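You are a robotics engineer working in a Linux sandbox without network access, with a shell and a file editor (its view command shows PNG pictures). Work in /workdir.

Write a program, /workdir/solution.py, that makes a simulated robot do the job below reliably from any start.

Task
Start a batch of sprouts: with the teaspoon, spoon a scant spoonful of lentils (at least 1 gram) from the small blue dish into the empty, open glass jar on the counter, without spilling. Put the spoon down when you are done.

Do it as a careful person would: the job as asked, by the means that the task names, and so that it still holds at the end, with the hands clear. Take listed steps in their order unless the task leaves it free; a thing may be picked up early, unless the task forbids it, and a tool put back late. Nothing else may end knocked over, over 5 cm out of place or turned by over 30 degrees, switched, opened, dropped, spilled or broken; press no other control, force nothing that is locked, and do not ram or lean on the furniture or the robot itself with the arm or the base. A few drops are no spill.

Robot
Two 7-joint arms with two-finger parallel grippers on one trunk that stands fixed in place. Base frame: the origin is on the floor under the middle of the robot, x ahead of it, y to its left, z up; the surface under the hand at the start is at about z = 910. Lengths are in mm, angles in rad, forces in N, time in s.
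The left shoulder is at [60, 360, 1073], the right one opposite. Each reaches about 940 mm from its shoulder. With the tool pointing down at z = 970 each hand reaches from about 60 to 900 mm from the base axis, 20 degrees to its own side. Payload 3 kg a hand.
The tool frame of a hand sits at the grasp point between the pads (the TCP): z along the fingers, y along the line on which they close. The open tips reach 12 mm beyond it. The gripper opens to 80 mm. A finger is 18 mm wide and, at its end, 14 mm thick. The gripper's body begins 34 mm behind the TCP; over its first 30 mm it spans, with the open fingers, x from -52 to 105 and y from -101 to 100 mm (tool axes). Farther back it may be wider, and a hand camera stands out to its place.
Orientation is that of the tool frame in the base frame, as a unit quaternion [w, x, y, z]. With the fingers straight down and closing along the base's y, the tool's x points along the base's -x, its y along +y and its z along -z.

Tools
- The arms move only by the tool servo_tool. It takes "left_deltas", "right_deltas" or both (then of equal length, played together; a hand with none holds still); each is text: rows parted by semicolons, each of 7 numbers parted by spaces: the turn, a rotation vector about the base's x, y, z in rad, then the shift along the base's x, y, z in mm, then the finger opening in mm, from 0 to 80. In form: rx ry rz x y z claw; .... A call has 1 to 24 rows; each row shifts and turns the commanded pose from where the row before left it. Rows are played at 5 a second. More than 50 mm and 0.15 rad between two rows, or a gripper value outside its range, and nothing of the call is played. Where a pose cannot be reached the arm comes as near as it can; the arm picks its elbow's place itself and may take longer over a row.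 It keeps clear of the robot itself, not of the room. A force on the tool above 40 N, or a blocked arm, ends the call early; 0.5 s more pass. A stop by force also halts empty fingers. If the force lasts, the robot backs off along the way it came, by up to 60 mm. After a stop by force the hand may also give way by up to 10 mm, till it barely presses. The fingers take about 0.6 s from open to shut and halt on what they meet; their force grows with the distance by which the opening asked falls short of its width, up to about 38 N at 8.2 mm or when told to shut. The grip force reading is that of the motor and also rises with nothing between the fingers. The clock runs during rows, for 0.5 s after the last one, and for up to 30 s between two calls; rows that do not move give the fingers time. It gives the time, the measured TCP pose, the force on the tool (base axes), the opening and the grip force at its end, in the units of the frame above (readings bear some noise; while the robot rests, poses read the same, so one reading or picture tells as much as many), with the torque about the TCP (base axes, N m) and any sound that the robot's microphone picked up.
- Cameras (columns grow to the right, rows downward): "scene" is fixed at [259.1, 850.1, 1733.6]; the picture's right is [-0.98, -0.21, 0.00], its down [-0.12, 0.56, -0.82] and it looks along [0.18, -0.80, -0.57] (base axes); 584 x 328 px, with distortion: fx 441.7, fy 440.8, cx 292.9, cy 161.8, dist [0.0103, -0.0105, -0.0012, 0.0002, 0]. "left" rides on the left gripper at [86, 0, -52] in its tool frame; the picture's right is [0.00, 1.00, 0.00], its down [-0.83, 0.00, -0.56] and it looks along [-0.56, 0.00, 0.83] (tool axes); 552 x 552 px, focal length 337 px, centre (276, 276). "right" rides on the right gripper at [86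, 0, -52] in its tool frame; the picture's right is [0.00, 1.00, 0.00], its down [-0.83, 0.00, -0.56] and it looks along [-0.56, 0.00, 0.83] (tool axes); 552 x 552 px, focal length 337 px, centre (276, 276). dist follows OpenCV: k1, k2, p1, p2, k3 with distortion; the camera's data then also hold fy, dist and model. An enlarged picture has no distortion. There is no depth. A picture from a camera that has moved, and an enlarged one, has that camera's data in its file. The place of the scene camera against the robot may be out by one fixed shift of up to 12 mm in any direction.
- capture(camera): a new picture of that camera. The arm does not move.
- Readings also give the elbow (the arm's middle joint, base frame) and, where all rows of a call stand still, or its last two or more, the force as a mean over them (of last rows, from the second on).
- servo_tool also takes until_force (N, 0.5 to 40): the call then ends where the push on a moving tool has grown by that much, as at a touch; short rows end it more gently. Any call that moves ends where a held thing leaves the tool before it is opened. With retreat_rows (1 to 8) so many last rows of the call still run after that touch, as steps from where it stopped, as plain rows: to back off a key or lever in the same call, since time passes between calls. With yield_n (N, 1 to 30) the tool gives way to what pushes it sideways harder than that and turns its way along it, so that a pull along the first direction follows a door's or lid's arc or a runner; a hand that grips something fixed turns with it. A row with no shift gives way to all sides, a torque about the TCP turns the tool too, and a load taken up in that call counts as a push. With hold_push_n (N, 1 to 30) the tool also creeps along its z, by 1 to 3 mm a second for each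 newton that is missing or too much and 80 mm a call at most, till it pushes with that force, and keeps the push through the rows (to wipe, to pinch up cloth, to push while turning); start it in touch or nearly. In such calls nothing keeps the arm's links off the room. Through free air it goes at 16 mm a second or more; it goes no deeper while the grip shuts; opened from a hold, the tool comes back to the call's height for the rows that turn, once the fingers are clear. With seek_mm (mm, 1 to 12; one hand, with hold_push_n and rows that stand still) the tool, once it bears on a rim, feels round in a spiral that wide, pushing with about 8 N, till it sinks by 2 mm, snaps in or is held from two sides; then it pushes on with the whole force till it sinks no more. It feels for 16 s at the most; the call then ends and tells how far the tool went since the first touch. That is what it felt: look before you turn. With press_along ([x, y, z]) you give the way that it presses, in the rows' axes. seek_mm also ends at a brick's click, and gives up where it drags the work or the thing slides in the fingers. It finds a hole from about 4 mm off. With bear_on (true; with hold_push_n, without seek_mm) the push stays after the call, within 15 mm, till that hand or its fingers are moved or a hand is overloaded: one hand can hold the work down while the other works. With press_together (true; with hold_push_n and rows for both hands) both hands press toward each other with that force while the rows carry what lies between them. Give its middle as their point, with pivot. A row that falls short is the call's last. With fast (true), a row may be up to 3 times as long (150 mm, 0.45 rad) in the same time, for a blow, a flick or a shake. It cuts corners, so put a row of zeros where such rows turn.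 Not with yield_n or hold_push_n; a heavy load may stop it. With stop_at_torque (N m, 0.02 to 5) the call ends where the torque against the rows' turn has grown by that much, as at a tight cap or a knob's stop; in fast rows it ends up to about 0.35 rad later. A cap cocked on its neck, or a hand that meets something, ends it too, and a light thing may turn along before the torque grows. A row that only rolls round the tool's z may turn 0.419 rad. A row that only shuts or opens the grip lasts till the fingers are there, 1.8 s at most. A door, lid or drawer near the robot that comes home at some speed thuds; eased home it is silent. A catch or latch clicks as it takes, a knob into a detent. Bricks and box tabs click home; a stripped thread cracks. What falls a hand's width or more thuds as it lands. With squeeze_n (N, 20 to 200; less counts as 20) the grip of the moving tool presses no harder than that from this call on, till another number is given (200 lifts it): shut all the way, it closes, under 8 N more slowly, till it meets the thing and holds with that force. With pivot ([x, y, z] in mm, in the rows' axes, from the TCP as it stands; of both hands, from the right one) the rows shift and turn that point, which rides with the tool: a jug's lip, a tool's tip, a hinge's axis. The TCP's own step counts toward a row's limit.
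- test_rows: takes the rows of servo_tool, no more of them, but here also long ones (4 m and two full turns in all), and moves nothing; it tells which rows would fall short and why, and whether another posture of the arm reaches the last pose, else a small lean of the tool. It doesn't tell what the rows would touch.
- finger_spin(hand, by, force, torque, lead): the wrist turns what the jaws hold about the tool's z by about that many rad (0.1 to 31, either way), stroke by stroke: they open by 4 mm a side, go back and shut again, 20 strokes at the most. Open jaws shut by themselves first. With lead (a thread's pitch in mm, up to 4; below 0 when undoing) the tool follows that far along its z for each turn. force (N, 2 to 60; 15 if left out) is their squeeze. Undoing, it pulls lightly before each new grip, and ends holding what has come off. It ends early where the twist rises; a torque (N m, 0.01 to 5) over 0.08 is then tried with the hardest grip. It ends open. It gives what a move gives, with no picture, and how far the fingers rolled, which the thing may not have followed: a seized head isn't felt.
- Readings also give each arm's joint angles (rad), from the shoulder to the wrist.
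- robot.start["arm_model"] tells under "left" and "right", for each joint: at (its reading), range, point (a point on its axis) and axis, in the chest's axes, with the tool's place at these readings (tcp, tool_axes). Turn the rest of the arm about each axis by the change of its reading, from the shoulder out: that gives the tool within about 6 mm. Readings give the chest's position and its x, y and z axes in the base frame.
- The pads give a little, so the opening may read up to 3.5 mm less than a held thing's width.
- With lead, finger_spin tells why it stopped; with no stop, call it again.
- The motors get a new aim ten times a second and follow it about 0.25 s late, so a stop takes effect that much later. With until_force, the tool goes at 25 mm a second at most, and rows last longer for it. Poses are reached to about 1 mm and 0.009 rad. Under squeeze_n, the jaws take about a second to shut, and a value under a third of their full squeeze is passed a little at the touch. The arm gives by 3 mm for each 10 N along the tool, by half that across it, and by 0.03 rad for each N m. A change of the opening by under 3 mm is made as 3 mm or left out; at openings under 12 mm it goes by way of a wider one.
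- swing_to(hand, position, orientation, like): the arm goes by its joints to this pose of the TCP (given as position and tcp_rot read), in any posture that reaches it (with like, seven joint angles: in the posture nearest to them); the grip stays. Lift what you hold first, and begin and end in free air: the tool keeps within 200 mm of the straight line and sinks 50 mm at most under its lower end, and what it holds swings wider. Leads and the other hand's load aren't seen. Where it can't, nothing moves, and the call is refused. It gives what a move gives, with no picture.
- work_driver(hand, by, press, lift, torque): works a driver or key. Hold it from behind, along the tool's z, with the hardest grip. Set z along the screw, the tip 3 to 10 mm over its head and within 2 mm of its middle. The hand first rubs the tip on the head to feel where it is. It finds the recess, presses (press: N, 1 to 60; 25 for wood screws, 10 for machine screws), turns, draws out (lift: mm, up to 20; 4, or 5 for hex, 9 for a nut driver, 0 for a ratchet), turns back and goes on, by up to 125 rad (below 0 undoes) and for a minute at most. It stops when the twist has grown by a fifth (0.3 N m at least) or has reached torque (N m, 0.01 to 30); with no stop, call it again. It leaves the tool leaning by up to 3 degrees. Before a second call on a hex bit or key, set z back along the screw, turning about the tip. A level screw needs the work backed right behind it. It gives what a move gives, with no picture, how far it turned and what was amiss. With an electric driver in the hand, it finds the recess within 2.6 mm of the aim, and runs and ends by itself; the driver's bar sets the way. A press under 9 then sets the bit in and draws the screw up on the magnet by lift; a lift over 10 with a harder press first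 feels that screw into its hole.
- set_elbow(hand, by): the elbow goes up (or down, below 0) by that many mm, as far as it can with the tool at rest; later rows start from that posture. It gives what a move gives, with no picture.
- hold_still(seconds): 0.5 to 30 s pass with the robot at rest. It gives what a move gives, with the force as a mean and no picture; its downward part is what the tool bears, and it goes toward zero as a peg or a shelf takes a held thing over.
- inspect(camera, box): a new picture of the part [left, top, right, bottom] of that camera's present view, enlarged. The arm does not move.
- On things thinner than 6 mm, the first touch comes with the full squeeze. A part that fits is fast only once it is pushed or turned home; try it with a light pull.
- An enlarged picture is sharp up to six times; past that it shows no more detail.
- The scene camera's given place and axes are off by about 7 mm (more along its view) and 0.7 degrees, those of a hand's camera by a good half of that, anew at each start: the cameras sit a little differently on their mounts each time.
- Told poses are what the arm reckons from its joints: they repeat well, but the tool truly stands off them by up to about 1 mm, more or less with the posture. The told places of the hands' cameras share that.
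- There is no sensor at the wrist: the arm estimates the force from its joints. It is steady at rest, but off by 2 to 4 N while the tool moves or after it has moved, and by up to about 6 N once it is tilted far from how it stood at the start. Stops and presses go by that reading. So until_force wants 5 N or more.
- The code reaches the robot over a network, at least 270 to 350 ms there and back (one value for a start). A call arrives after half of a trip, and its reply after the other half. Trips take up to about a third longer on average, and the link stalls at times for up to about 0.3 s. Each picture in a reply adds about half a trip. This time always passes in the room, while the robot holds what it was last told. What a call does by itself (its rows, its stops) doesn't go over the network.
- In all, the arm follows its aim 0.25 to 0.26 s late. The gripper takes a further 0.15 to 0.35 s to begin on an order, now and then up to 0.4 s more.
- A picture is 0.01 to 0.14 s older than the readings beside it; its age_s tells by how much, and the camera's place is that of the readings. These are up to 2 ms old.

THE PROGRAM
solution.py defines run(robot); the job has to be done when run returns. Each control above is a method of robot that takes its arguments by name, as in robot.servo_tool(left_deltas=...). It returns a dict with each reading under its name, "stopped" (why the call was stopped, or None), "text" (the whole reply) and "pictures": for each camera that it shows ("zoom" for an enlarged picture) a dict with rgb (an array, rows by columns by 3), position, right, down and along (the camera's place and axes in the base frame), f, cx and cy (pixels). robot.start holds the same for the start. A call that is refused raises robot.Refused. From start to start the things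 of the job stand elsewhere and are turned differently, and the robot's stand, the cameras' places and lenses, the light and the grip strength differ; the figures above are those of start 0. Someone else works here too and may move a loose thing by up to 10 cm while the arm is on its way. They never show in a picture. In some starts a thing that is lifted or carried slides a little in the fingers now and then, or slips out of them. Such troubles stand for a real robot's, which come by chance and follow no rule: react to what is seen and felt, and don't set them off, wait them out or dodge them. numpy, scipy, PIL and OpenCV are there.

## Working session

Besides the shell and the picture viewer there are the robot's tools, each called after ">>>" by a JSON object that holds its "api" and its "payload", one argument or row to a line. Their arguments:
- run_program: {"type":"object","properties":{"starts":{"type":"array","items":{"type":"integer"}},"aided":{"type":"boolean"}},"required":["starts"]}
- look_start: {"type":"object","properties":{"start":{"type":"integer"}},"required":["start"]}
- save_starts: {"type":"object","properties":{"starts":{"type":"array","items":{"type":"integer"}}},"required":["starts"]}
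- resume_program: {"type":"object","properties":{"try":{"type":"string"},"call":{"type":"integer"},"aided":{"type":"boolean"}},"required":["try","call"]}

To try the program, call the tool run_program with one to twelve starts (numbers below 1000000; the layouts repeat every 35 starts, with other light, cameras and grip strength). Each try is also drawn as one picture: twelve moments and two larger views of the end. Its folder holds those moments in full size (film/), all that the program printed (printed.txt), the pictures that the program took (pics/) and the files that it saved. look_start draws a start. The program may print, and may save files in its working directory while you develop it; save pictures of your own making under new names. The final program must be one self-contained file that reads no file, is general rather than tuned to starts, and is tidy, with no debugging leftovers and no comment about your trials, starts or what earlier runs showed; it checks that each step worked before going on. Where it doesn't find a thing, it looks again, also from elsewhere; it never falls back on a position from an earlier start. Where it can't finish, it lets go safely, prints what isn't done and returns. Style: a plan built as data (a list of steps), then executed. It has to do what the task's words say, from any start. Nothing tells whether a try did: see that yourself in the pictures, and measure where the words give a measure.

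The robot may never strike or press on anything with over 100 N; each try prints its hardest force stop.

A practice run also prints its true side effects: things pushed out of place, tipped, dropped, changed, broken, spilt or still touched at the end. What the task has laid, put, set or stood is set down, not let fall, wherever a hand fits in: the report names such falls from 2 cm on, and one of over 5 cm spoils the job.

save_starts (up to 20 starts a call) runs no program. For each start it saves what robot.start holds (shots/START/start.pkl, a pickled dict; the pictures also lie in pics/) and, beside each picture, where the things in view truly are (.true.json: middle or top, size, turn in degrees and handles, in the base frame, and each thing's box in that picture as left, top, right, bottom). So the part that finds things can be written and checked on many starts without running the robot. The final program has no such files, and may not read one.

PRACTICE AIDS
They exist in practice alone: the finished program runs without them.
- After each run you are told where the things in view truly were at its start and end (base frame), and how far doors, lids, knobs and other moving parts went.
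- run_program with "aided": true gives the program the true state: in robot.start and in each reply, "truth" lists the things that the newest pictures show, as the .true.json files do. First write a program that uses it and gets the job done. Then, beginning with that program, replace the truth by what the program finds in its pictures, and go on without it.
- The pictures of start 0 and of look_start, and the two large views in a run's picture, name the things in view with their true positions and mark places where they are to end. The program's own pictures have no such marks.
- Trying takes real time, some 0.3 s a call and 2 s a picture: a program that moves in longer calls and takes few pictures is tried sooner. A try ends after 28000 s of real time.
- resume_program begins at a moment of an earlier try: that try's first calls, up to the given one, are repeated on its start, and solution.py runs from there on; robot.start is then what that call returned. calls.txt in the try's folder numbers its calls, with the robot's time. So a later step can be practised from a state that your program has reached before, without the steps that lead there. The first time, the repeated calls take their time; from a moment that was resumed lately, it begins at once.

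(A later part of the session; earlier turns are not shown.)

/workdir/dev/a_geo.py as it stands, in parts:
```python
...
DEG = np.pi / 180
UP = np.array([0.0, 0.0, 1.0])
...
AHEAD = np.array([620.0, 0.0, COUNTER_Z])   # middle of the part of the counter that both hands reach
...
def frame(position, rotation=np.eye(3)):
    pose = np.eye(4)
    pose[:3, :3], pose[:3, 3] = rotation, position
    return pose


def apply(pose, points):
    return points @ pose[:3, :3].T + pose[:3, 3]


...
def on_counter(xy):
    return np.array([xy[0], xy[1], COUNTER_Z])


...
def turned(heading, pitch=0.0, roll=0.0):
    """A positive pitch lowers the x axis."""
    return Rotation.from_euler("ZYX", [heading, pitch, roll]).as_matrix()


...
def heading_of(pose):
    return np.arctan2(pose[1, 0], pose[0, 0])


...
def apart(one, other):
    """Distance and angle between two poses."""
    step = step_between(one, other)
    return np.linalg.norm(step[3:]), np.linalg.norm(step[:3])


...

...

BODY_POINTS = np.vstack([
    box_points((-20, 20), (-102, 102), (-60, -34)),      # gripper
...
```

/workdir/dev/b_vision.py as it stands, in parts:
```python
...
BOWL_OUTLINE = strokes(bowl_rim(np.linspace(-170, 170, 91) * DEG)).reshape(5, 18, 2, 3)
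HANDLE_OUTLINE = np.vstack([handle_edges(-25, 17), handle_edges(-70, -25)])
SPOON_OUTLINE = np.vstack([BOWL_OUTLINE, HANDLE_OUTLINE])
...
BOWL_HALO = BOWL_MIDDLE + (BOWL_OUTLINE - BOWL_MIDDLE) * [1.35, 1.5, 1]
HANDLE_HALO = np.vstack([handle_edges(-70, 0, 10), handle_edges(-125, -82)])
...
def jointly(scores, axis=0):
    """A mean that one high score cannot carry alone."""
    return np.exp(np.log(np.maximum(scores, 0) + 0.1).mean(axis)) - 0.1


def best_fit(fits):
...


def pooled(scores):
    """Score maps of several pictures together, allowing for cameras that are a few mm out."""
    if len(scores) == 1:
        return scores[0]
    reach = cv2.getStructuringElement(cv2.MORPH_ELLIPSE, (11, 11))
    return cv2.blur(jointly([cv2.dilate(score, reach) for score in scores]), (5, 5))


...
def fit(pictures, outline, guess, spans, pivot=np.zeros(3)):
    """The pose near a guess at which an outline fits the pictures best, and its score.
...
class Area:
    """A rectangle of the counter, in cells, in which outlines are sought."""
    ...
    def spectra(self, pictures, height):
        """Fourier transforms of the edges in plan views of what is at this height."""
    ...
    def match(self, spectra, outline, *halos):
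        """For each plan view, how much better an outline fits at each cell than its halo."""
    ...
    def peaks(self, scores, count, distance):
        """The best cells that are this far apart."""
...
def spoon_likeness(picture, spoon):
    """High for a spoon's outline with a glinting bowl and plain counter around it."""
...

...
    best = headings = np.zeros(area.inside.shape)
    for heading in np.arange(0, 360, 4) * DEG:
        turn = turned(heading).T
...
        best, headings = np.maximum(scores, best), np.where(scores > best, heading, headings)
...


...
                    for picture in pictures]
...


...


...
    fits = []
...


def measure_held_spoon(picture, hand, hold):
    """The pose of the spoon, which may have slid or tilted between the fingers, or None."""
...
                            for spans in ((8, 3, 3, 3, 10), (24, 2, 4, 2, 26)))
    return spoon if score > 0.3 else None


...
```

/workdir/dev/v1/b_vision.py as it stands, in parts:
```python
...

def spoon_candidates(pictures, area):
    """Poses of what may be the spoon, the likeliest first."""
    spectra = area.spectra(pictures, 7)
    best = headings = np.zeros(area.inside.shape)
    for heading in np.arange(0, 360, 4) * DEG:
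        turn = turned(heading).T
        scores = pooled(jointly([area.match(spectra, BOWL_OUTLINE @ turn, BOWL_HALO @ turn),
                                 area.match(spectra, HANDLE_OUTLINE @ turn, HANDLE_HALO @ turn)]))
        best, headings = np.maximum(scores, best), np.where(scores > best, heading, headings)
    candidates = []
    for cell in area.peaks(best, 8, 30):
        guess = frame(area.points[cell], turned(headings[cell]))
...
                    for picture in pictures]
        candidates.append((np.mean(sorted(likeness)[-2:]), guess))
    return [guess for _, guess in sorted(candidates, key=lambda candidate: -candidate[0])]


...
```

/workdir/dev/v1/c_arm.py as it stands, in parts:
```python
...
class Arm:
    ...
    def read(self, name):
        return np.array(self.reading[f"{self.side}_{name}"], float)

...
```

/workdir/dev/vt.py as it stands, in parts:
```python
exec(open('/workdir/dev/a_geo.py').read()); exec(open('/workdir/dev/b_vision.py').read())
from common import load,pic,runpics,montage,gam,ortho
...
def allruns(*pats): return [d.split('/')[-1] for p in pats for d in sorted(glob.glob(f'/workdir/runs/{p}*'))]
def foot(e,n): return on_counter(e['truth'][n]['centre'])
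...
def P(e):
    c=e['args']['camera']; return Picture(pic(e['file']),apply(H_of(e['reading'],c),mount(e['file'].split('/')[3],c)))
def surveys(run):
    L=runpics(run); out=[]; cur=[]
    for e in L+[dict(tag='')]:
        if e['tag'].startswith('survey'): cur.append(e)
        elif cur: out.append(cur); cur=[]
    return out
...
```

```bash
cd /workdir/dev; export OMP_NUM_THREADS=1; mkdir -p v1; cp a_geo.py b_vision.py c_arm.py d_job.py v1/; python3 an.py 021_start0 | cut -c1-300; python3 - <<'EOF'
s=open('a_geo.py').read()
s=s.replace('''BODY_POINTS =''','''OVERTURNED = frame([0, 0, 13.5], turned(0, 4 * DEG, np.pi))   # a spoon that lies upside down
PROPPED = [frame([0, 0, height], turned(0, pitch * DEG))      # one that lies in, across or against the dish
           for height, pitch in [(33, 22), (38, 0), (24, -22), (18, 22)]]

BODY_POINTS =''',1)
open('a_geo.py','w').write(s)

s=open('b_vision.py').read()
a=s.index('def spoon_candidates'); b=s.index('def measure_held_spoon')
s=s[:a]+'''def spoon_guesses(pictures, area, rest, count):
    """Poses, at the height and pitch of `rest`, in which the pictures show something like the spoon."""
    parts = [(area.spectra(pictures, apply(rest, outline)[..., 2].mean()), apply(rest, outline), apply(rest, halo))
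             for outline, halo in ((BOWL_OUTLINE, BOWL_HALO), (HANDLE_OUTLINE, HANDLE_HALO))]
    best = headings = np.zeros(area.inside.shape)
    for heading in np.arange(0, 360, 4) * DEG:
        turn = turned(heading).T
        scores = pooled(jointly([area.match(spectra, outline @ turn, halo @ turn) for spectra, outline, halo in parts]))
        best, headings = np.maximum(scores, best), np.where(scores > best, heading, headings)
    return [frame(area.points[cell], turned(headings[cell])) @ rest for cell in area.peaks(best, count, 30)]


def lying_candidates(pictures, area):
    """Poses and scores of what may be the spoon, flat on the counter."""
    for guess in spoon_guesses(pictures, area, np.eye(4), 8):
        likeness = [spoon_likeness(picture, fit([picture], SPOON_OUTLINE, guess, (12, 10, 0, 7, 0))[0])
                    for picture in pictures]
        yield guess, np.mean(sorted(likeness)[-2:])


def propped_candidates(pictures, foot):
    """Poses and scores of what may be the spoon, propped up by the dish that stands here."""
    return [fit(pictures, SPOON_OUTLINE, guess, (10, 7, 12, 6, 14))
            for rest in PROPPED for guess in spoon_guesses(pictures, Area(foot, 110), rest, 2)]


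def fit_loose_spoon(picture, guess):
    """The pose of a spoon that a close picture shows near the guess, a score, and whether it is upside down."""
    fits = []
    for side in (np.eye(4), OVERTURNED):
        spoon = guess
        for spans in ((22, 18, 0, 9, 0), (12, 4, 0, 3, 0)):
            spoon, score = fit([picture], apply(side, SPOON_OUTLINE), spoon, spans)
        fits.append((spoon, score + max(spoon_likeness(picture, spoon @ side), 0.2), side is OVERTURNED))
    return best_fit(fits)


'''+s[b:]
open('b_vision.py','w').write(s)
EOF
cat > t21.py <<'EOF'
from vt import *
for run in allruns(*sys.argv[1:]):
  for sv in surveys(run)[1:2]:
    e=sv[-1]; t=e['truth']['teaspoon']; C=[P(e) for e in sv if e['call']=='capture']; print(run,t['centre'],t['yaw'],t['tilt'],len(C))
    for k in range(len(C)-2):
        ps=C[k:k+3]; t0=time.time(); c=sorted(propped_candidates(ps,foot(e,'lentil dish')),key=lambda c:-c[1])
        print(' prop',*['%s %d %d %.2f;'%(apply(S,UP*7).round(),heading_of(S)/DEG,-np.arcsin(S[2,0])/DEG,sc) for S,sc in c[:4]],round(time.time()-t0))
        c=sorted(lying_candidates(ps,Area(AHEAD,(270,420))),key=lambda c:-c[1])
        print(' flat',*['%s %d %.2f;'%(apply(S,UP*7).round(),heading_of(S)/DEG,sc) for S,sc in c[:2]])
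EOF
time python3 t21.py 021_start0 021_start29
```

```text
0 like z85,z25,z24,101,120,101,110,124,z24,z24,z19,z85,z21,z22,76,10,z24,z19,z16,z84,z30,z19,73,14,z27,z26,z24,z84,z19,z21,76,17 held0.91
021_start0 [524.0, -97.0, 951.0] 51.0 20 4
 prop [522. -96. 958.] 51 20 0.57; [522. -98. 956.] 52 13 0.49; [ 522. -101.  946.] 54 7 0.44; [531. -29. 952.] 40 -34 0.24; 15
 flat [849. 102. 917.] -96 0.15; [728. -48. 917.] 80 0.13;
 prop [522. -98. 955.] 51 18 0.54; [ 522. -100.  951.] 53 13 0.48; [ 522. -100.  948.] 54 13 0.48; [496. -74. 943.] -92 -35 0.21; 14
 flat [515. -98. 917.] 48 0.15; [ 748. -329.  917.] 172 0.10;
021_start29 [511.0, -41.0, 917.0] 13.0 0 3
 prop [542.  69. 941.] 51 34 0.20; [540.  70. 946.] 49 35 0.20; [566. -14. 919.] -161 35 0.19; [542.  65. 944.] 53 -35 0.19; 13
 flat [509. -41. 917.] 12 0.25; [ 742. -279.  917.] 176 0.13;
real	1m35.105s
user	1m32.667s
sys	0m3.371s
```

```bash
cd /workdir/dev; export OMP_NUM_THREADS=1; cat > t22.py <<'EOF'
from vt import *
from multiprocessing import Pool
def one(sv):
    cv2.setNumThreads(0); e=sv[-1]; t=e['truth']['teaspoon']; ps=[P(e) for e in sv if e['call']=='capture'][:3]
    T=frame(on_counter(t['centre']),turned(t['yaw']*DEG)); tr=[0];fa=[0]
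    for g in spoon_guesses(ps,Area(AHEAD,(270,420)),np.eye(4),8):
        S,sc=fit(ps,SPOON_OUTLINE,g,(12,9,0,7,0)); d,a=apart(S,T)
        (tr if d<12 and a<.12 else fa).append(sc)
    return max(tr),*sorted(fa)[::-1][:3]
SV=[sv for r in allruns('019','020') for sv in surveys(r)[:2]]
with Pool(2) as p: R=np.array(p.map(one,SV,1))
print(len(R),np.percentile(R,[0,5,50,95,100],0)); print(R[np.argsort(R[:,0]-R[:,1])[:5]])
EOF
time python3 t22.py
```

```text
38 [[0.23 0.24 0.2  0.18]
 [0.27 0.24 0.21 0.2 ]
 [0.35 0.28 0.26 0.24]
 [0.45 0.32 0.29 0.27]
 [0.51 0.33 0.29 0.29]]
[[0.29 0.33 0.26 0.24]
 [0.23 0.26 0.24 0.22]
 [0.29 0.3  0.27 0.26]
 [0.24 0.24 0.23 0.2 ]
 [0.31 0.31 0.27 0.26]]
real	4m40.476s
user	9m2.239s
sys	0m11.776s
```

```bash
cd /workdir/dev; cat build.sh; wc -l a_geo.py b_vision.py c_arm.py d_job.py harness.py; cat a_geo.py
```

```text
#!/bin/sh
cd /workdir/dev
cat a_geo.py b_vision.py c_arm.py d_job.py > final.py
if [ "$1" = final ]; then cp final.py ../solution.py; else cat final.py harness.py > ../solution.py; fi
python3 -m py_compile ../solution.py && wc -l final.py
  174 a_geo.py
  286 b_vision.py
  153 c_arm.py
  380 d_job.py
   34 harness.py
 1027 total
"""Spoon lentils from the blue dish into the glass jar.

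The left hand holds the spoon like a pen, its camera above the bowl, so that one picture shows
the spoon together with the dish or the jar. A spoon that lies awkwardly for this is first laid
out afresh, by whichever hand reaches it.

Poses are 4x4 matrices, in mm. The spoon's frame sits on the counter under the middle of a spoon
that lies at rest: x towards its tip, z up.
"""
from collections import namedtuple
from itertools import product

import cv2
import numpy as np
from scipy import fft
from scipy.spatial.transform import Rotation

DEG = np.pi / 180
UP = np.array([0.0, 0.0, 1.0])
COUNTER_Z = 910.0
AHEAD = np.array([620.0, 0.0, COUNTER_Z])   # middle of the part of the counter that both hands reach
NEAREST_X = 480.0                           # the spoon is laid no nearer to the counter's edge than this

# Shapes of the things; heights count from the counter.
DISH_RADIUS, DISH_BORE, DISH_HEIGHT = 45.0, 40.0, 46.0
JAR_RADIUS, JAR_SHOULDER = 49.0, 142.0
NECK_RADIUS, JAR_HEIGHT = 35.0, 172.0
SPOON_TIP = np.array([70.0, 0.0, 7.5])
BOWL_MIDDLE = np.array([44.0, 0.0, 7.5])
HANDLE = np.array([  # place along the spoon, half width, height
    [-70, 1.8, 1.0], [-66, 3.8, 1.0], [-61, 5.0, 1.3], [-50, 4.6, 2.7], [-20, 2.9, 8.0],
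    [-4, 2.2, 11.2], [4, 2.0, 12.0], [10, 2.0, 11.4], [18, 2.0, 8.0]])
LAYER_WEIGHT = 0.0015   # grams for each square mm that lentils cover

CAMERA_IN_TOOL = np.array([86.0, 0.0, -52.0])
GAZE_IN_TOOL = np.array([-0.559, 0.0, 0.829])


class Trouble(Exception):
    """A step did not work."""


class SpoonLost(Trouble):
    """The spoon is no longer between the fingers."""


# ------------------------------------------------------------------------------------ geometry

def frame(position, rotation=np.eye(3)):
    pose = np.eye(4)
    pose[:3, :3], pose[:3, 3] = rotation, position
    return pose


def apply(pose, points):
    return points @ pose[:3, :3].T + pose[:3, 3]


def raised(pose, height):
    return frame(UP * height) @ pose


def on_counter(xy):
    return np.array([xy[0], xy[1], COUNTER_Z])


def along(heading):
    return np.array([np.cos(heading), np.sin(heading), 0.0])


def turned(heading, pitch=0.0, roll=0.0):
    """A positive pitch lowers the x axis."""
    return Rotation.from_euler("ZYX", [heading, pitch, roll]).as_matrix()


def placed(point, where, rotation):
    """The pose that has this rotation and brings a point of its own frame to `where`."""
    return frame(where - rotation @ point, rotation)


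def wrapped(angle):
    return (angle + np.pi) % (2 * np.pi) - np.pi


def heading_of(pose):
    return np.arctan2(pose[1, 0], pose[0, 0])


def flattened(pose):
    return frame(on_counter(pose[:3, 3]), turned(heading_of(pose)))


def arch(start, end, level):
    """A way from one pose to another that crosses at this level or higher."""
    return [raised(pose, max(0.0, level - pose[2, 3])) for pose in (start, end)] + [end]


def step_between(start, end):
    """Turn and shift from one pose to another, as in a row of servo_tool."""
    turn = Rotation.from_matrix(end[:3, :3] @ start[:3, :3].T).as_rotvec()
    return np.r_[turn, end[:3, 3] - start[:3, 3]]


def apart(one, other):
    """Distance and angle between two poses."""
    step = step_between(one, other)
    return np.linalg.norm(step[3:]), np.linalg.norm(step[:3])


def hand_rotation(heading, lean):
    """Fingers down and camera towards the heading, then the fingertips swung that way by `lean`."""
    return turned(heading, -lean, np.pi)


def looking_at(target, heading, lean, distance):
    return placed(CAMERA_IN_TOOL + GAZE_IN_TOOL * distance, target, hand_rotation(heading, lean))


def bowl_rim(angles):
    """Points on the rim of the spoon's bowl; angle 0 is the tip."""
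    width = 17.25 * np.sin(angles) * (1 - 0.12 * np.cos(angles))
    return BOWL_MIDDLE + np.stack([26.3 * np.cos(angles), width, 0 * angles], -1)


def handle_line(places, side=0):
    """Points along the handle: on its middle, or with side 1 or -1 on one of its edges."""
    places = np.asarray(places, float)
    width, height = (np.interp(places, HANDLE[:, 0], HANDLE[:, k]) for k in (1, 2))
    return np.stack([places, side * width, height], -1)


def box_points(*spans, spacing=12.0):
    """Points on the faces of a box."""
    axes = [np.linspace(low, high, int((high - low) / spacing) + 2) for low, high in spans]
    points = np.stack(np.meshgrid(*axes), -1).reshape(-1, 3)
    return points[((points == points.min(0)) | (points == points.max(0))).any(1)]


def finger_points(opening):
    half = opening / 2
    finger = np.vstack([box_points((-9, 9), (half, half + 14), (-12, 12), spacing=5),
                        box_points((-10, 10), (half, half + 26), (-34, -22))])
    return np.vstack([finger, finger * [1, -1, 1]])


SPOON_POINTS = np.vstack([
    handle_line(np.arange(-70, 18, 3)) - UP,
    *(BOWL_MIDDLE + (bowl_rim(np.arange(0, 360, 15) * DEG) - BOWL_MIDDLE) * size - UP * 7.5 * (1 - size ** 2)
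      for size in (1.0, 0.85, 0.65, 0.35))])

OVERTURNED = frame([0, 0, 13.5], turned(0, 4 * DEG, np.pi))   # a spoon that lies upside down
PROPPED = [frame([0, 0, height], turned(0, pitch * DEG))      # one that lies in, across or against the dish
           for height, pitch in [(33, 22), (38, 0), (24, -22), (18, 22)]]

BODY_POINTS = np.vstack([
    box_points((-20, 20), (-102, 102), (-60, -34)),      # gripper
    box_points((-30, 30), (-104, 104), (-126, -60)),
    box_points((-52, -20), (-23, 23), (-90, -42)),       # housing on its back
    box_points((20, 80), (-8, 8), (-80, -55)),           # camera and its stalk
    box_points((66, 106), (-23, 23), (-85, -39)),
    box_points((100, 120), (-23, 23), (-85, -52)),
    box_points((-48, 48), (-48, 48), (-265, -105), spacing=20),   # wrist
    box_points((-75, 75), (-75, 75), (-160, -115), spacing=20)])


def clearance(points, posts):
    """Least distance from points to upright cylinders (x, y, radius, height) on the counter."""
    posts = np.asarray(posts)
    beside = np.hypot(points[:, :1] - posts[:, 0], points[:, 1:2] - posts[:, 1]) - posts[:, 2]
    above = points[:, 2:] - COUNTER_Z - posts[:, 3]
    outside = np.hypot(np.maximum(beside, 0), np.maximum(above, 0))
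    return (outside + np.minimum(np.maximum(beside, above), 0)).min()
```

```bash
cd /workdir/dev; cat b_vision.py
```

```text
# -------------------------------------------------------------------------------------- vision
# Things are found by their outlines. An outline has parts, and each part is a row of short
# strokes in space that should fall on edges in a picture.

def strokes(points):
    return np.stack([points[:-1], points[1:]], 1)


def circle(radius, height, count=90):
    return np.array([along(angle) * radius + UP * height for angle in np.linspace(0, 2 * np.pi, count + 1)])


def rings(radii, height):
    return np.vstack([strokes(circle(radius, height)) for radius in radii])


def handle_edges(start, end, margin=0.0):
    places = np.linspace(start, end, 19)
    return np.array([strokes(handle_line(places, side) + [0, side * margin, 0]) for side in (1, -1)])


def finger_outline(opening):
    """The edges of both fingers that the hand's camera sees, in the tool's frame."""
    corners = np.array([
        [9, 9.2, 6.9], [9, 9.3, -2.9], [9, 13.9, 9.5], [9, 14.2, -6.0], [9, 0.1, -5.5], [9, 8, -5.9],
        [-9, 8, -5.8], [10, 15.8, -19.5], [-10, 14.7, -18.0], [-9, 1, -5.3], [9, 1.1, 9.2]]) + [0, opening / 2, 0]
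    finger = np.array([strokes(np.linspace(corners[start], corners[end], 11))
                       for start, end in [(0, 1), (2, 3), (4, 5), (5, 6), (5, 7), (6, 8), (9, 6), (10, 2)]])
    return np.vstack([finger, finger * [1, -1, 1]])


RAMEKIN_OUTLINE = np.array([rings((DISH_BORE, DISH_RADIUS), DISH_HEIGHT)])
BLUE_RIM_OUTLINE = np.array([rings((42.3, 44.7), DISH_HEIGHT)])
JAR_OUTLINE = np.array([rings(radius + np.array([-1.2, 0, 1.2]), height)   # from the mouth down to the foot
                        for radius, height in [(31, 171), (34, 158), (30, 145), (47, 122), (45, 4)]])
BOWL_OUTLINE = strokes(bowl_rim(np.linspace(-170, 170, 91) * DEG)).reshape(5, 18, 2, 3)
HANDLE_OUTLINE = np.vstack([handle_edges(-25, 17), handle_edges(-70, -25)])
SPOON_OUTLINE = np.vstack([BOWL_OUTLINE, HANDLE_OUTLINE])
HELD_OUTLINE = SPOON_OUTLINE[:-2]
# Around a spoon that lies free, there are no such edges.
BOWL_HALO = BOWL_MIDDLE + (BOWL_OUTLINE - BOWL_MIDDLE) * [1.35, 1.5, 1]
HANDLE_HALO = np.vstack([handle_edges(-70, 0, 10), handle_edges(-125, -82)])
BOWL_INSIDE = np.vstack([BOWL_MIDDLE + (bowl_rim(np.arange(0, 360, 6) * DEG) - BOWL_MIDDLE) * np.sqrt(share)
                         for share in np.arange(0.02, 0.9, 0.04)])

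CELL = 1.25   # mm for each cell of a plan view


def jointly(scores, axis=0):
    """A mean that one high score cannot carry alone."""
    return np.exp(np.log(np.maximum(scores, 0) + 0.1).mean(axis)) - 0.1


def best_fit(fits):
    return max(fits, key=lambda found: found[1])


def pooled(scores):
    """Score maps of several pictures together, allowing for cameras that are a few mm out."""
    if len(scores) == 1:
        return scores[0]
    reach = cv2.getStructuringElement(cv2.MORPH_ELLIPSE, (11, 11))
    return cv2.blur(jointly([cv2.dilate(score, reach) for score in scores]), (5, 5))


def edge_field(rgb, blur):
    """The direction across edges as a complex number at twice its angle, and their strength over the grain."""
    smooth = cv2.GaussianBlur(np.log(rgb.astype(np.float32) + 25), (0, 0), blur)
    slope = cv2.Scharr(smooth, cv2.CV_32F, 1, 0) + 1j * cv2.Scharr(smooth, cv2.CV_32F, 0, 1)
    field = (slope ** 2).sum(-1)
    strength = np.sqrt(np.abs(field)) + 1e-3
    seen = strength[rgb.any(-1)]
    return field / strength ** 2, strength / (np.median(seen) if seen.size else 1.0)


class Picture:
    """A picture with its camera."""

    def __init__(self, shot, place):
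        self.rgb = np.ascontiguousarray(shot["rgb"], np.uint8)
        self.place = place
        self.axes = np.array([shot["right"], shot["down"], shot["along"]], float)
        self.focal = shot["f"]
        self.centre = np.array([shot["cx"], shot["cy"]]) - 0.5
        direction, strength = edge_field(self.rgb, 1.0)
        contrast = strength / (cv2.GaussianBlur(strength, (0, 0), 4) + 4)
        edges = 1.5 * direction * contrast ** 2 / (contrast ** 2 + 1)
        self.unrest = strength / (strength + 4)
        self.edges = np.dstack([edges.real, edges.imag]).astype(np.float32)
        red, green, blue = cv2.split(np.log(cv2.GaussianBlur(self.rgb.astype(np.float32), (0, 0), 1.0) + 15))
        self.brightness = (red + green + blue) / 3
        self.blueness = blue - red - np.median(blue - red)
        self.greenness = green - blue - np.median(green - blue)

    def project(self, points):
        local = (points - self.place) @ self.axes.T
        return self.centre + self.focal * local[..., :2] / np.maximum(local[..., 2:], 1.0)

    def box_around(self, point, radius):
        """A square part of the picture that shows this much around a point."""
        side = self.rgb.shape[0]
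        half = int(min(radius * self.focal / np.linalg.norm(point - self.place), side / 2))
        column, row = (int(value) for value in np.clip(self.project(point), half, side - half))
        return [column - half, row - half, column + half, row + half]

    def sample(self, image, points):
        """Values of an image where points fall on it; 0 outside."""
        pixels = self.project(points).astype(np.float32).reshape(len(points), -1, 2)
        return cv2.remap(image, pixels, None, cv2.INTER_LINEAR).reshape(points.shape[:-1] + image.shape[2:])

    def agreement(self, outline, blur=0.0):
        """How well each part of an outline lies on edges: about 0 by chance, 1 at best."""
        edges = cv2.GaussianBlur(self.edges, (0, 0), blur) if blur else self.edges
        run = np.diff(self.project(outline), axis=-2)[..., 0, :] @ [1, 1j] + 1e-9
        return -(self.sample(edges, outline.mean(-2)) @ [1, 1j] * run.conj() / run).real.mean(-1)


def fit(pictures, outline, guess, spans, pivot=np.zeros(3)):
    """The pose near a guess at which an outline fits the pictures best, and its score.

    The spans limit the change along its x, y and z (mm), and of heading and pitch (degrees) about the pivot.
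    """
    random = np.random.default_rng(0)
    changes = random.uniform(-1, 1, (min(20 ** np.count_nonzero(spans), 4000), 5))
    changes[0] = 0
    for blur, spread in ((4, 0.15), (3, 0.1), (2, 0.06), (1.2, 0.04), (0, 0.025), (0, 0.012), (0, 0.006), (0, 0)):
        values = changes * spans
        turns = guess[:3, :3] @ Rotation.from_euler("ZY", values[:, 3:] * DEG).as_matrix()
        places = apply(guess, pivot + values[:, :3]) - turns @ pivot
        posed = (outline.reshape(-1, 3) @ turns.transpose(0, 2, 1) + places[:, None]).reshape(-1, *outline.shape)
        scores = jointly(np.mean([picture.agreement(posed, blur) for picture in pictures], 0), -1)
        best = np.argsort(-scores)[:40]
        children = np.repeat(changes[best], 15, 0)
        changes = np.clip(np.vstack([changes[best], random.normal(children, spread)]), -1, 1)
    return frame(places[best[0]], turns[best[0]]), scores[best[0]]


class Area:
    """A rectangle of the counter, in cells, in which outlines are sought."""

    def __init__(self, middle, reach):
        sizes = [fft.next_fast_len(int(2 * (half + 100) / CELL)) for half in np.broadcast_to(reach, 2)]
        spans = [(np.arange(size) - size // 2) * CELL for size in sizes]
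        shifts = np.stack(np.meshgrid(*spans, [0.0]), -1)[:, :, 0]
        self.points = on_counter(middle) + shifts
        self.inside = (np.abs(shifts[..., :2]) <= reach).all(-1)

    def spectra(self, pictures, height):
        """Fourier transforms of the edges in plan views of what is at this height."""
        fields = []
        for picture in pictures:
            pixels_per_cell = CELL * picture.focal / max(picture.place[2] - COUNTER_Z - height, 50)
            smooth = cv2.GaussianBlur(picture.rgb, (0, 0), 0.4 * pixels_per_cell)
            plan = picture.sample(smooth, self.points + UP * height)
            direction, strength = edge_field(plan, 0.6)
            seen = cv2.erode(plan.any(-1).astype(np.uint8), np.ones((7, 7)))
            fields.append(direction * seen * strength ** 2 / (strength ** 2 + 9))
        return fft.fft2(np.array(fields, np.complex64))

    def match(self, spectra, outline, *halos):
        """For each plan view, how much better an outline fits at each cell than its halo."""
        stencil = np.zeros(self.inside.shape, np.complex64)
        for shape, sign in zip((outline, *halos), (1, -1)):
            ends = shape.reshape(-1, 2, 3)[..., :2]
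            run = (ends[:, 1] - ends[:, 0]) @ [1, 1j]
            columns, rows = np.round(ends.mean(1) / CELL).astype(int).T
            np.add.at(stencil, (rows, columns), -sign * run / run.conj() / len(run))
        return fft.ifft2(spectra * fft.fft2(stencil).conj()).real * self.inside

    def match_vessel(self, pictures, outline):
        return pooled(jointly([self.match(self.spectra(pictures, part[0, 0, 2]), part) for part in outline]))

    def peaks(self, scores, count, distance):
        """The best cells that are this far apart."""
        scores = scores.copy()
        for _ in range(count):
            cell = np.unravel_index(scores.argmax(), scores.shape)
            yield cell
            scores[np.linalg.norm(self.points - self.points[cell], axis=-1) < distance] = -1


def find_ramekins(pictures, area):
    """The foot of the blue dish (or None), and the feet of other vessels of about its size."""
    scores = area.match_vessel(pictures, RAMEKIN_OUTLINE)
    dish, others = None, []
    for cell in area.peaks(scores, 4, 70):
        foot = area.points[cell]
        if dish is None and scores[cell] > 0.3 and holds_lentils(pictures, foot):
            dish = foot
        elif scores[cell] > 0.38:
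            others.append(foot)
    return dish, others


def holds_lentils(pictures, foot):
    """Whether the vessel here is blue outside and has something green in it."""
    wall = foot + np.array([circle(radius, height) for radius in range(40, 50) for height in (25, DISH_HEIGHT)])
    inside = foot + np.array([circle(radius, 18) for radius in range(10, 36, 5)])
    blue = max(np.percentile(picture.sample(picture.blueness, wall), 93) for picture in pictures)
    green = max(np.percentile(picture.sample(picture.greenness, inside), 80) for picture in pictures)
    return blue > 0.3 and green > 0.15


def find_jar(pictures, area):
    scores = area.match_vessel(pictures, JAR_OUTLINE)
    cell = next(area.peaks(scores, 1, 0))
    return area.points[cell] if scores[cell] > 0.19 else None


def fit_vessel(picture, foot, outline):
    """Where a close picture shows the foot of a vessel that stood here when last seen, and a score."""
    area = Area(foot, 125)
    likeliest = area.points[next(area.peaks(area.match_vessel([picture], outline), 1, 0))]
    pose, score = best_fit(fit([picture], outline, frame(guess), (10, 10, 0, 0, 0)) for guess in (foot, likeliest))
    return pose[:3, 3], score


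def spoon_likeness(picture, spoon):
    """High for a spoon's outline with a glinting bowl and plain counter around it."""
    def fits(outline):
        return picture.agreement(apply(spoon, outline))

    def unrest(points):
        return picture.sample(picture.unrest, apply(spoon, points)).mean()

    around = picture.sample(picture.brightness, apply(spoon, np.vstack([BOWL_HALO, HANDLE_HALO[:2]])))
    return jointly([jointly(fits(BOWL_OUTLINE)), fits(HANDLE_OUTLINE).mean() - fits(HANDLE_HALO).mean(),
                    unrest(BOWL_INSIDE) - unrest(BOWL_HALO)]) - 0.25 * around.std()


def spoon_guesses(pictures, area, rest, count):
    """Poses, at the height and pitch of `rest`, in which the pictures show something like the spoon."""
    parts = [(area.spectra(pictures, apply(rest, outline)[..., 2].mean()), apply(rest, outline), apply(rest, halo))
             for outline, halo in ((BOWL_OUTLINE, BOWL_HALO), (HANDLE_OUTLINE, HANDLE_HALO))]
    best = headings = np.zeros(area.inside.shape)
    for heading in np.arange(0, 360, 4) * DEG:
        turn = turned(heading).T
        scores = pooled(jointly([area.match(spectra, outline @ turn, halo @ turn) for spectra, outline, halo in parts]))
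        best, headings = np.maximum(scores, best), np.where(scores > best, heading, headings)
    return [frame(area.points[cell], turned(headings[cell])) @ rest for cell in area.peaks(best, count, 30)]


def lying_candidates(pictures, area):
    """Poses and scores of what may be the spoon, flat on the counter."""
    for guess in spoon_guesses(pictures, area, np.eye(4), 8):
        likeness = [spoon_likeness(picture, fit([picture], SPOON_OUTLINE, guess, (12, 10, 0, 7, 0))[0])
                    for picture in pictures]
        yield guess, np.mean(sorted(likeness)[-2:])


def propped_candidates(pictures, foot):
    """Poses and scores of what may be the spoon, propped up by the dish that stands here."""
    return [fit(pictures, SPOON_OUTLINE, guess, (10, 7, 12, 6, 14))
            for rest in PROPPED for guess in spoon_guesses(pictures, Area(foot, 110), rest, 2)]


def fit_loose_spoon(picture, guess):
    """The pose of a spoon that a close picture shows near the guess, a score, and whether it is upside down."""
    fits = []
    for side in (np.eye(4), OVERTURNED):
        spoon = guess
        for spans in ((22, 18, 0, 9, 0), (12, 4, 0, 3, 0)):
            spoon, score = fit([picture], apply(side, SPOON_OUTLINE), spoon, spans)
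        fits.append((spoon, score + max(spoon_likeness(picture, spoon @ side), 0.2), side is OVERTURNED))
    return best_fit(fits)


def measure_held_spoon(picture, hand, hold):
    """The pose of the spoon, which may have slid or tilted between the fingers, or None."""
    spoon, score = best_fit(fit([picture], HELD_OUTLINE, hand @ np.linalg.inv(hold), spans, handle_line(hold[0, 3] + 5))
                            for spans in ((8, 3, 3, 3, 10), (24, 2, 4, 2, 26)))
    return spoon if score > 0.3 else None


def lentil_share(picture, points):
    """The share of these points at which the picture shows lentils."""
    return np.mean(picture.sample(picture.greenness, points) > 0.15)


def grams_in_jar(picture, foot):
    """The weight of the lentils that lie spread on the jar's bottom, seen from above."""
    radius = JAR_RADIUS - 4
    bottom = foot + np.array([circle(radius * np.sqrt(share), 8, 240) for share in np.arange(0.005, 1, 0.01)])
    return lentil_share(picture, bottom) * np.pi * radius ** 2 * LAYER_WEIGHT
```

```bash
cd /workdir/dev; cat c_arm.py
```

```text
# ---------------------------------------------------------------------------------------- arms

class Arm:
    """One arm: keeps track of its commanded pose, judges poses, plays ways as rows and takes pictures."""

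    def __init__(self, robot, side):
        self.robot, self.side = robot, side
        self.outward = 1 if side == "left" else -1
        self.reading = robot.start
        self.pose = self.measured()
        self.claw = 80.0
        self.holding = False
        model = robot.start["arm_model"][side]
        chest = frame(robot.start["chest position"], np.array(robot.start["chest axes"]).T)
        self.rest, self.ranges = np.array(model["at"]), np.array(model["range"])
        self.pivots = apply(chest, np.array(model["point"]))
        self.axes = np.array(model["axis"]) @ chest[:3, :3].T
        self.tool = chest @ frame(model["tcp"], np.array(model["tool_axes"]).T)
        self.camera_places = []
        self.picture(robot.start["pictures"][side])

    def read(self, name):
        return np.array(self.reading[f"{self.side}_{name}"], float)

    def measured(self):
        return frame(self.read("position"), Rotation.from_quat(np.roll(self.read("tcp_rot"), -1)).as_matrix())

    def picture(self, shot):
        """Where the empty fingers show in the first few pictures tells how the camera sits on the hand."""
        hand = self.measured()
        picture = Picture(shot, apply(hand, CAMERA_IN_TOOL))
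        if len(self.camera_places) < 4 and not self.holding:
            fingers, _ = fit([picture], finger_outline(self.read("opening")), hand, (15, 13, 15, 0, 0))
            self.camera_places.append(apply(np.linalg.inv(fingers), picture.place))
        picture.place = apply(hand, np.median(self.camera_places, 0))
        return picture

    def look(self):
        return self.picture(self.robot.capture(camera=self.side)["pictures"][self.side])

    def zoom(self, box):
        return self.picture(self.robot.inspect(camera=self.side, box=box)["pictures"]["zoom"])

    def bearing(self, point):
        """Heading from the shoulder to a point."""
        return np.arctan2(point[1] - self.pivots[0, 1], point[0] - self.pivots[0, 0])

    def forward(self, joints):
        """Tool pose and Jacobian at these joint angles."""
        turns = Rotation.from_rotvec(self.axes * (joints - self.rest)[:, None]).as_matrix()
        link, axes, pivots = np.eye(4), [], []
        for turn, axis, pivot in zip(turns, self.axes, self.pivots):
            axes.append(link[:3, :3] @ axis)
            pivots.append(apply(link, pivot))
            link = link @ placed(pivot, pivot, turn)
        pose = link @ self.tool
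        return pose, np.hstack([axes, np.cross(axes, pose[:3, 3] - pivots)]).T

    def twist(self, pose):
        """The hand's heading, counted so that it jumps only where the wrist cannot turn anyway."""
        _, _, z, w = Rotation.from_matrix(pose[:3, :3] @ hand_rotation(0, 0).T).as_quat()
        middle = self.bearing(pose[:3, 3]) + self.outward * 135 * DEG
        return middle + wrapped(2 * np.arctan2(z, w) - middle)

    def blend(self, start, end, share):
        """The hand's pose part of the way between two poses."""
        twists = self.twist(start), self.twist(end)
        first, last = (turned(-twist) @ pose[:3, :3] for twist, pose in zip(twists, (start, end)))
        swing = Rotation.from_rotvec(Rotation.from_matrix(last @ first.T).as_rotvec() * share)
        rotation = turned(twists[0] + share * (twists[1] - twists[0])) @ swing.as_matrix() @ first
        return frame(start[:3, 3] + share * (end[:3, 3] - start[:3, 3]), rotation)

    def sampled(self, way, shift, turn, eased=False):
        """Poses from the present one along a way, at most `shift` and `turn` apart."""
        way = [self.pose, *way]
        lengths = []
        for start, end in zip(way, way[1:]):
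            distance, angle = apart(start, self.blend(start, end, 0.25))
            lengths.append(4 * max(distance / shift, angle / turn, 1e-6))
        marks = np.r_[0, np.cumsum(lengths)]
        speeds = np.ones(int(np.ceil(marks[-1])))
        if eased:
            speeds = np.convolve(speeds, np.ones(4))
        places = np.interp(np.cumsum(speeds) / speeds.sum() * marks[-1], marks, np.arange(len(way)))
        legs = np.minimum(places.astype(int), len(way) - 2)
        return [self.blend(way[leg], way[leg + 1], place - leg) for leg, place in zip(legs, places)]

    def posture(self, goal):
        """Joint angles that reach a pose with the elbow up, or None."""
        bearing = self.bearing(goal[:3, 3])
        roll = self.outward * (self.twist(goal) - bearing) - np.pi
        joints = np.array([-self.outward * bearing, 0.4, 0, 1.5, 0, 1.2, roll])
        weights = np.array([300.0] * 3 + [1.0] * 3)
        elbow_up = 25 * np.eye(7)[2]
        for _ in range(40):
            pose, jacobian = self.forward(joints)
            error = step_between(pose, goal) * weights
            if np.abs(error).max() < 2:
                return joints
            system = np.vstack([jacobian * weights[:, None], elbow_up, 20 * np.eye(7)])
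            change = np.linalg.lstsq(system, np.r_[error, -elbow_up @ joints, np.zeros(7)], rcond=None)[0]
            joints = joints + change / max(1, np.abs(change).max() / 0.3)
        return None

    def slack(self, poses):
        """Least room (rad) that the joints have left in these poses; below 0 if out of reach."""
        low, high = self.ranges.T.copy()
        low[3], low[5] = 0.6, 0.1   # elbow and wrist are straight a little below these
        least = np.inf
        for pose in poses:
            joints = self.posture(pose)
            if joints is None:
                return -1.0
            least = min(least, (joints - low).min(), (high - joints).min())
        return least

    def rows(self, poses):
        steps = (step_between(start, end) for start, end in zip([self.pose, *poses], poses))
        text = "; ".join(" ".join(f"{value:.5f}" for value in (*step, self.claw)) for step in steps)
        return {f"{self.side}_deltas": text}

    def play(self, poses, **options):
        """Play one row for each pose. Returns why the arm stopped, or None."""
        for first in range(0, len(poses), 24):
            batch = poses[first:first + 24]
            self.reading = self.robot.servo_tool(**self.rows(batch), **options)
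            stopped = self.reading["stopped"]
            distance, angle = apart(self.measured(), batch[-1])
            if not stopped and (distance > 3.5 or angle > 0.035):
                stopped = "the arm fell short"
            self.pose = self.blend(batch[-1], self.measured(), 1.0 if stopped else 0.5)
            if self.holding and (self.read("opening") < 1.2 or "left the tool" in (stopped or "")):
                self.holding = False
                raise SpoonLost("the spoon slipped out of the fingers")
            if stopped:
                return stopped
        return None

    def move(self, way, shift=40.0, turn=0.13, **options):
        """Follow a way at no more than `shift` mm and `turn` rad a row."""
        stopped = self.play(self.sampled(way, shift, turn, eased=True), **options)
        if stopped:
            raise Trouble(stopped)

    def feel(self, goal, shift):
        """Creep towards a pose; True if something was touched on the way."""
        return self.play(self.sampled([goal], shift, 0.05), until_force=6) is not None

    def set_claw(self, opening, **options):
        self.claw = opening
        self.play([self.pose], **options)
```

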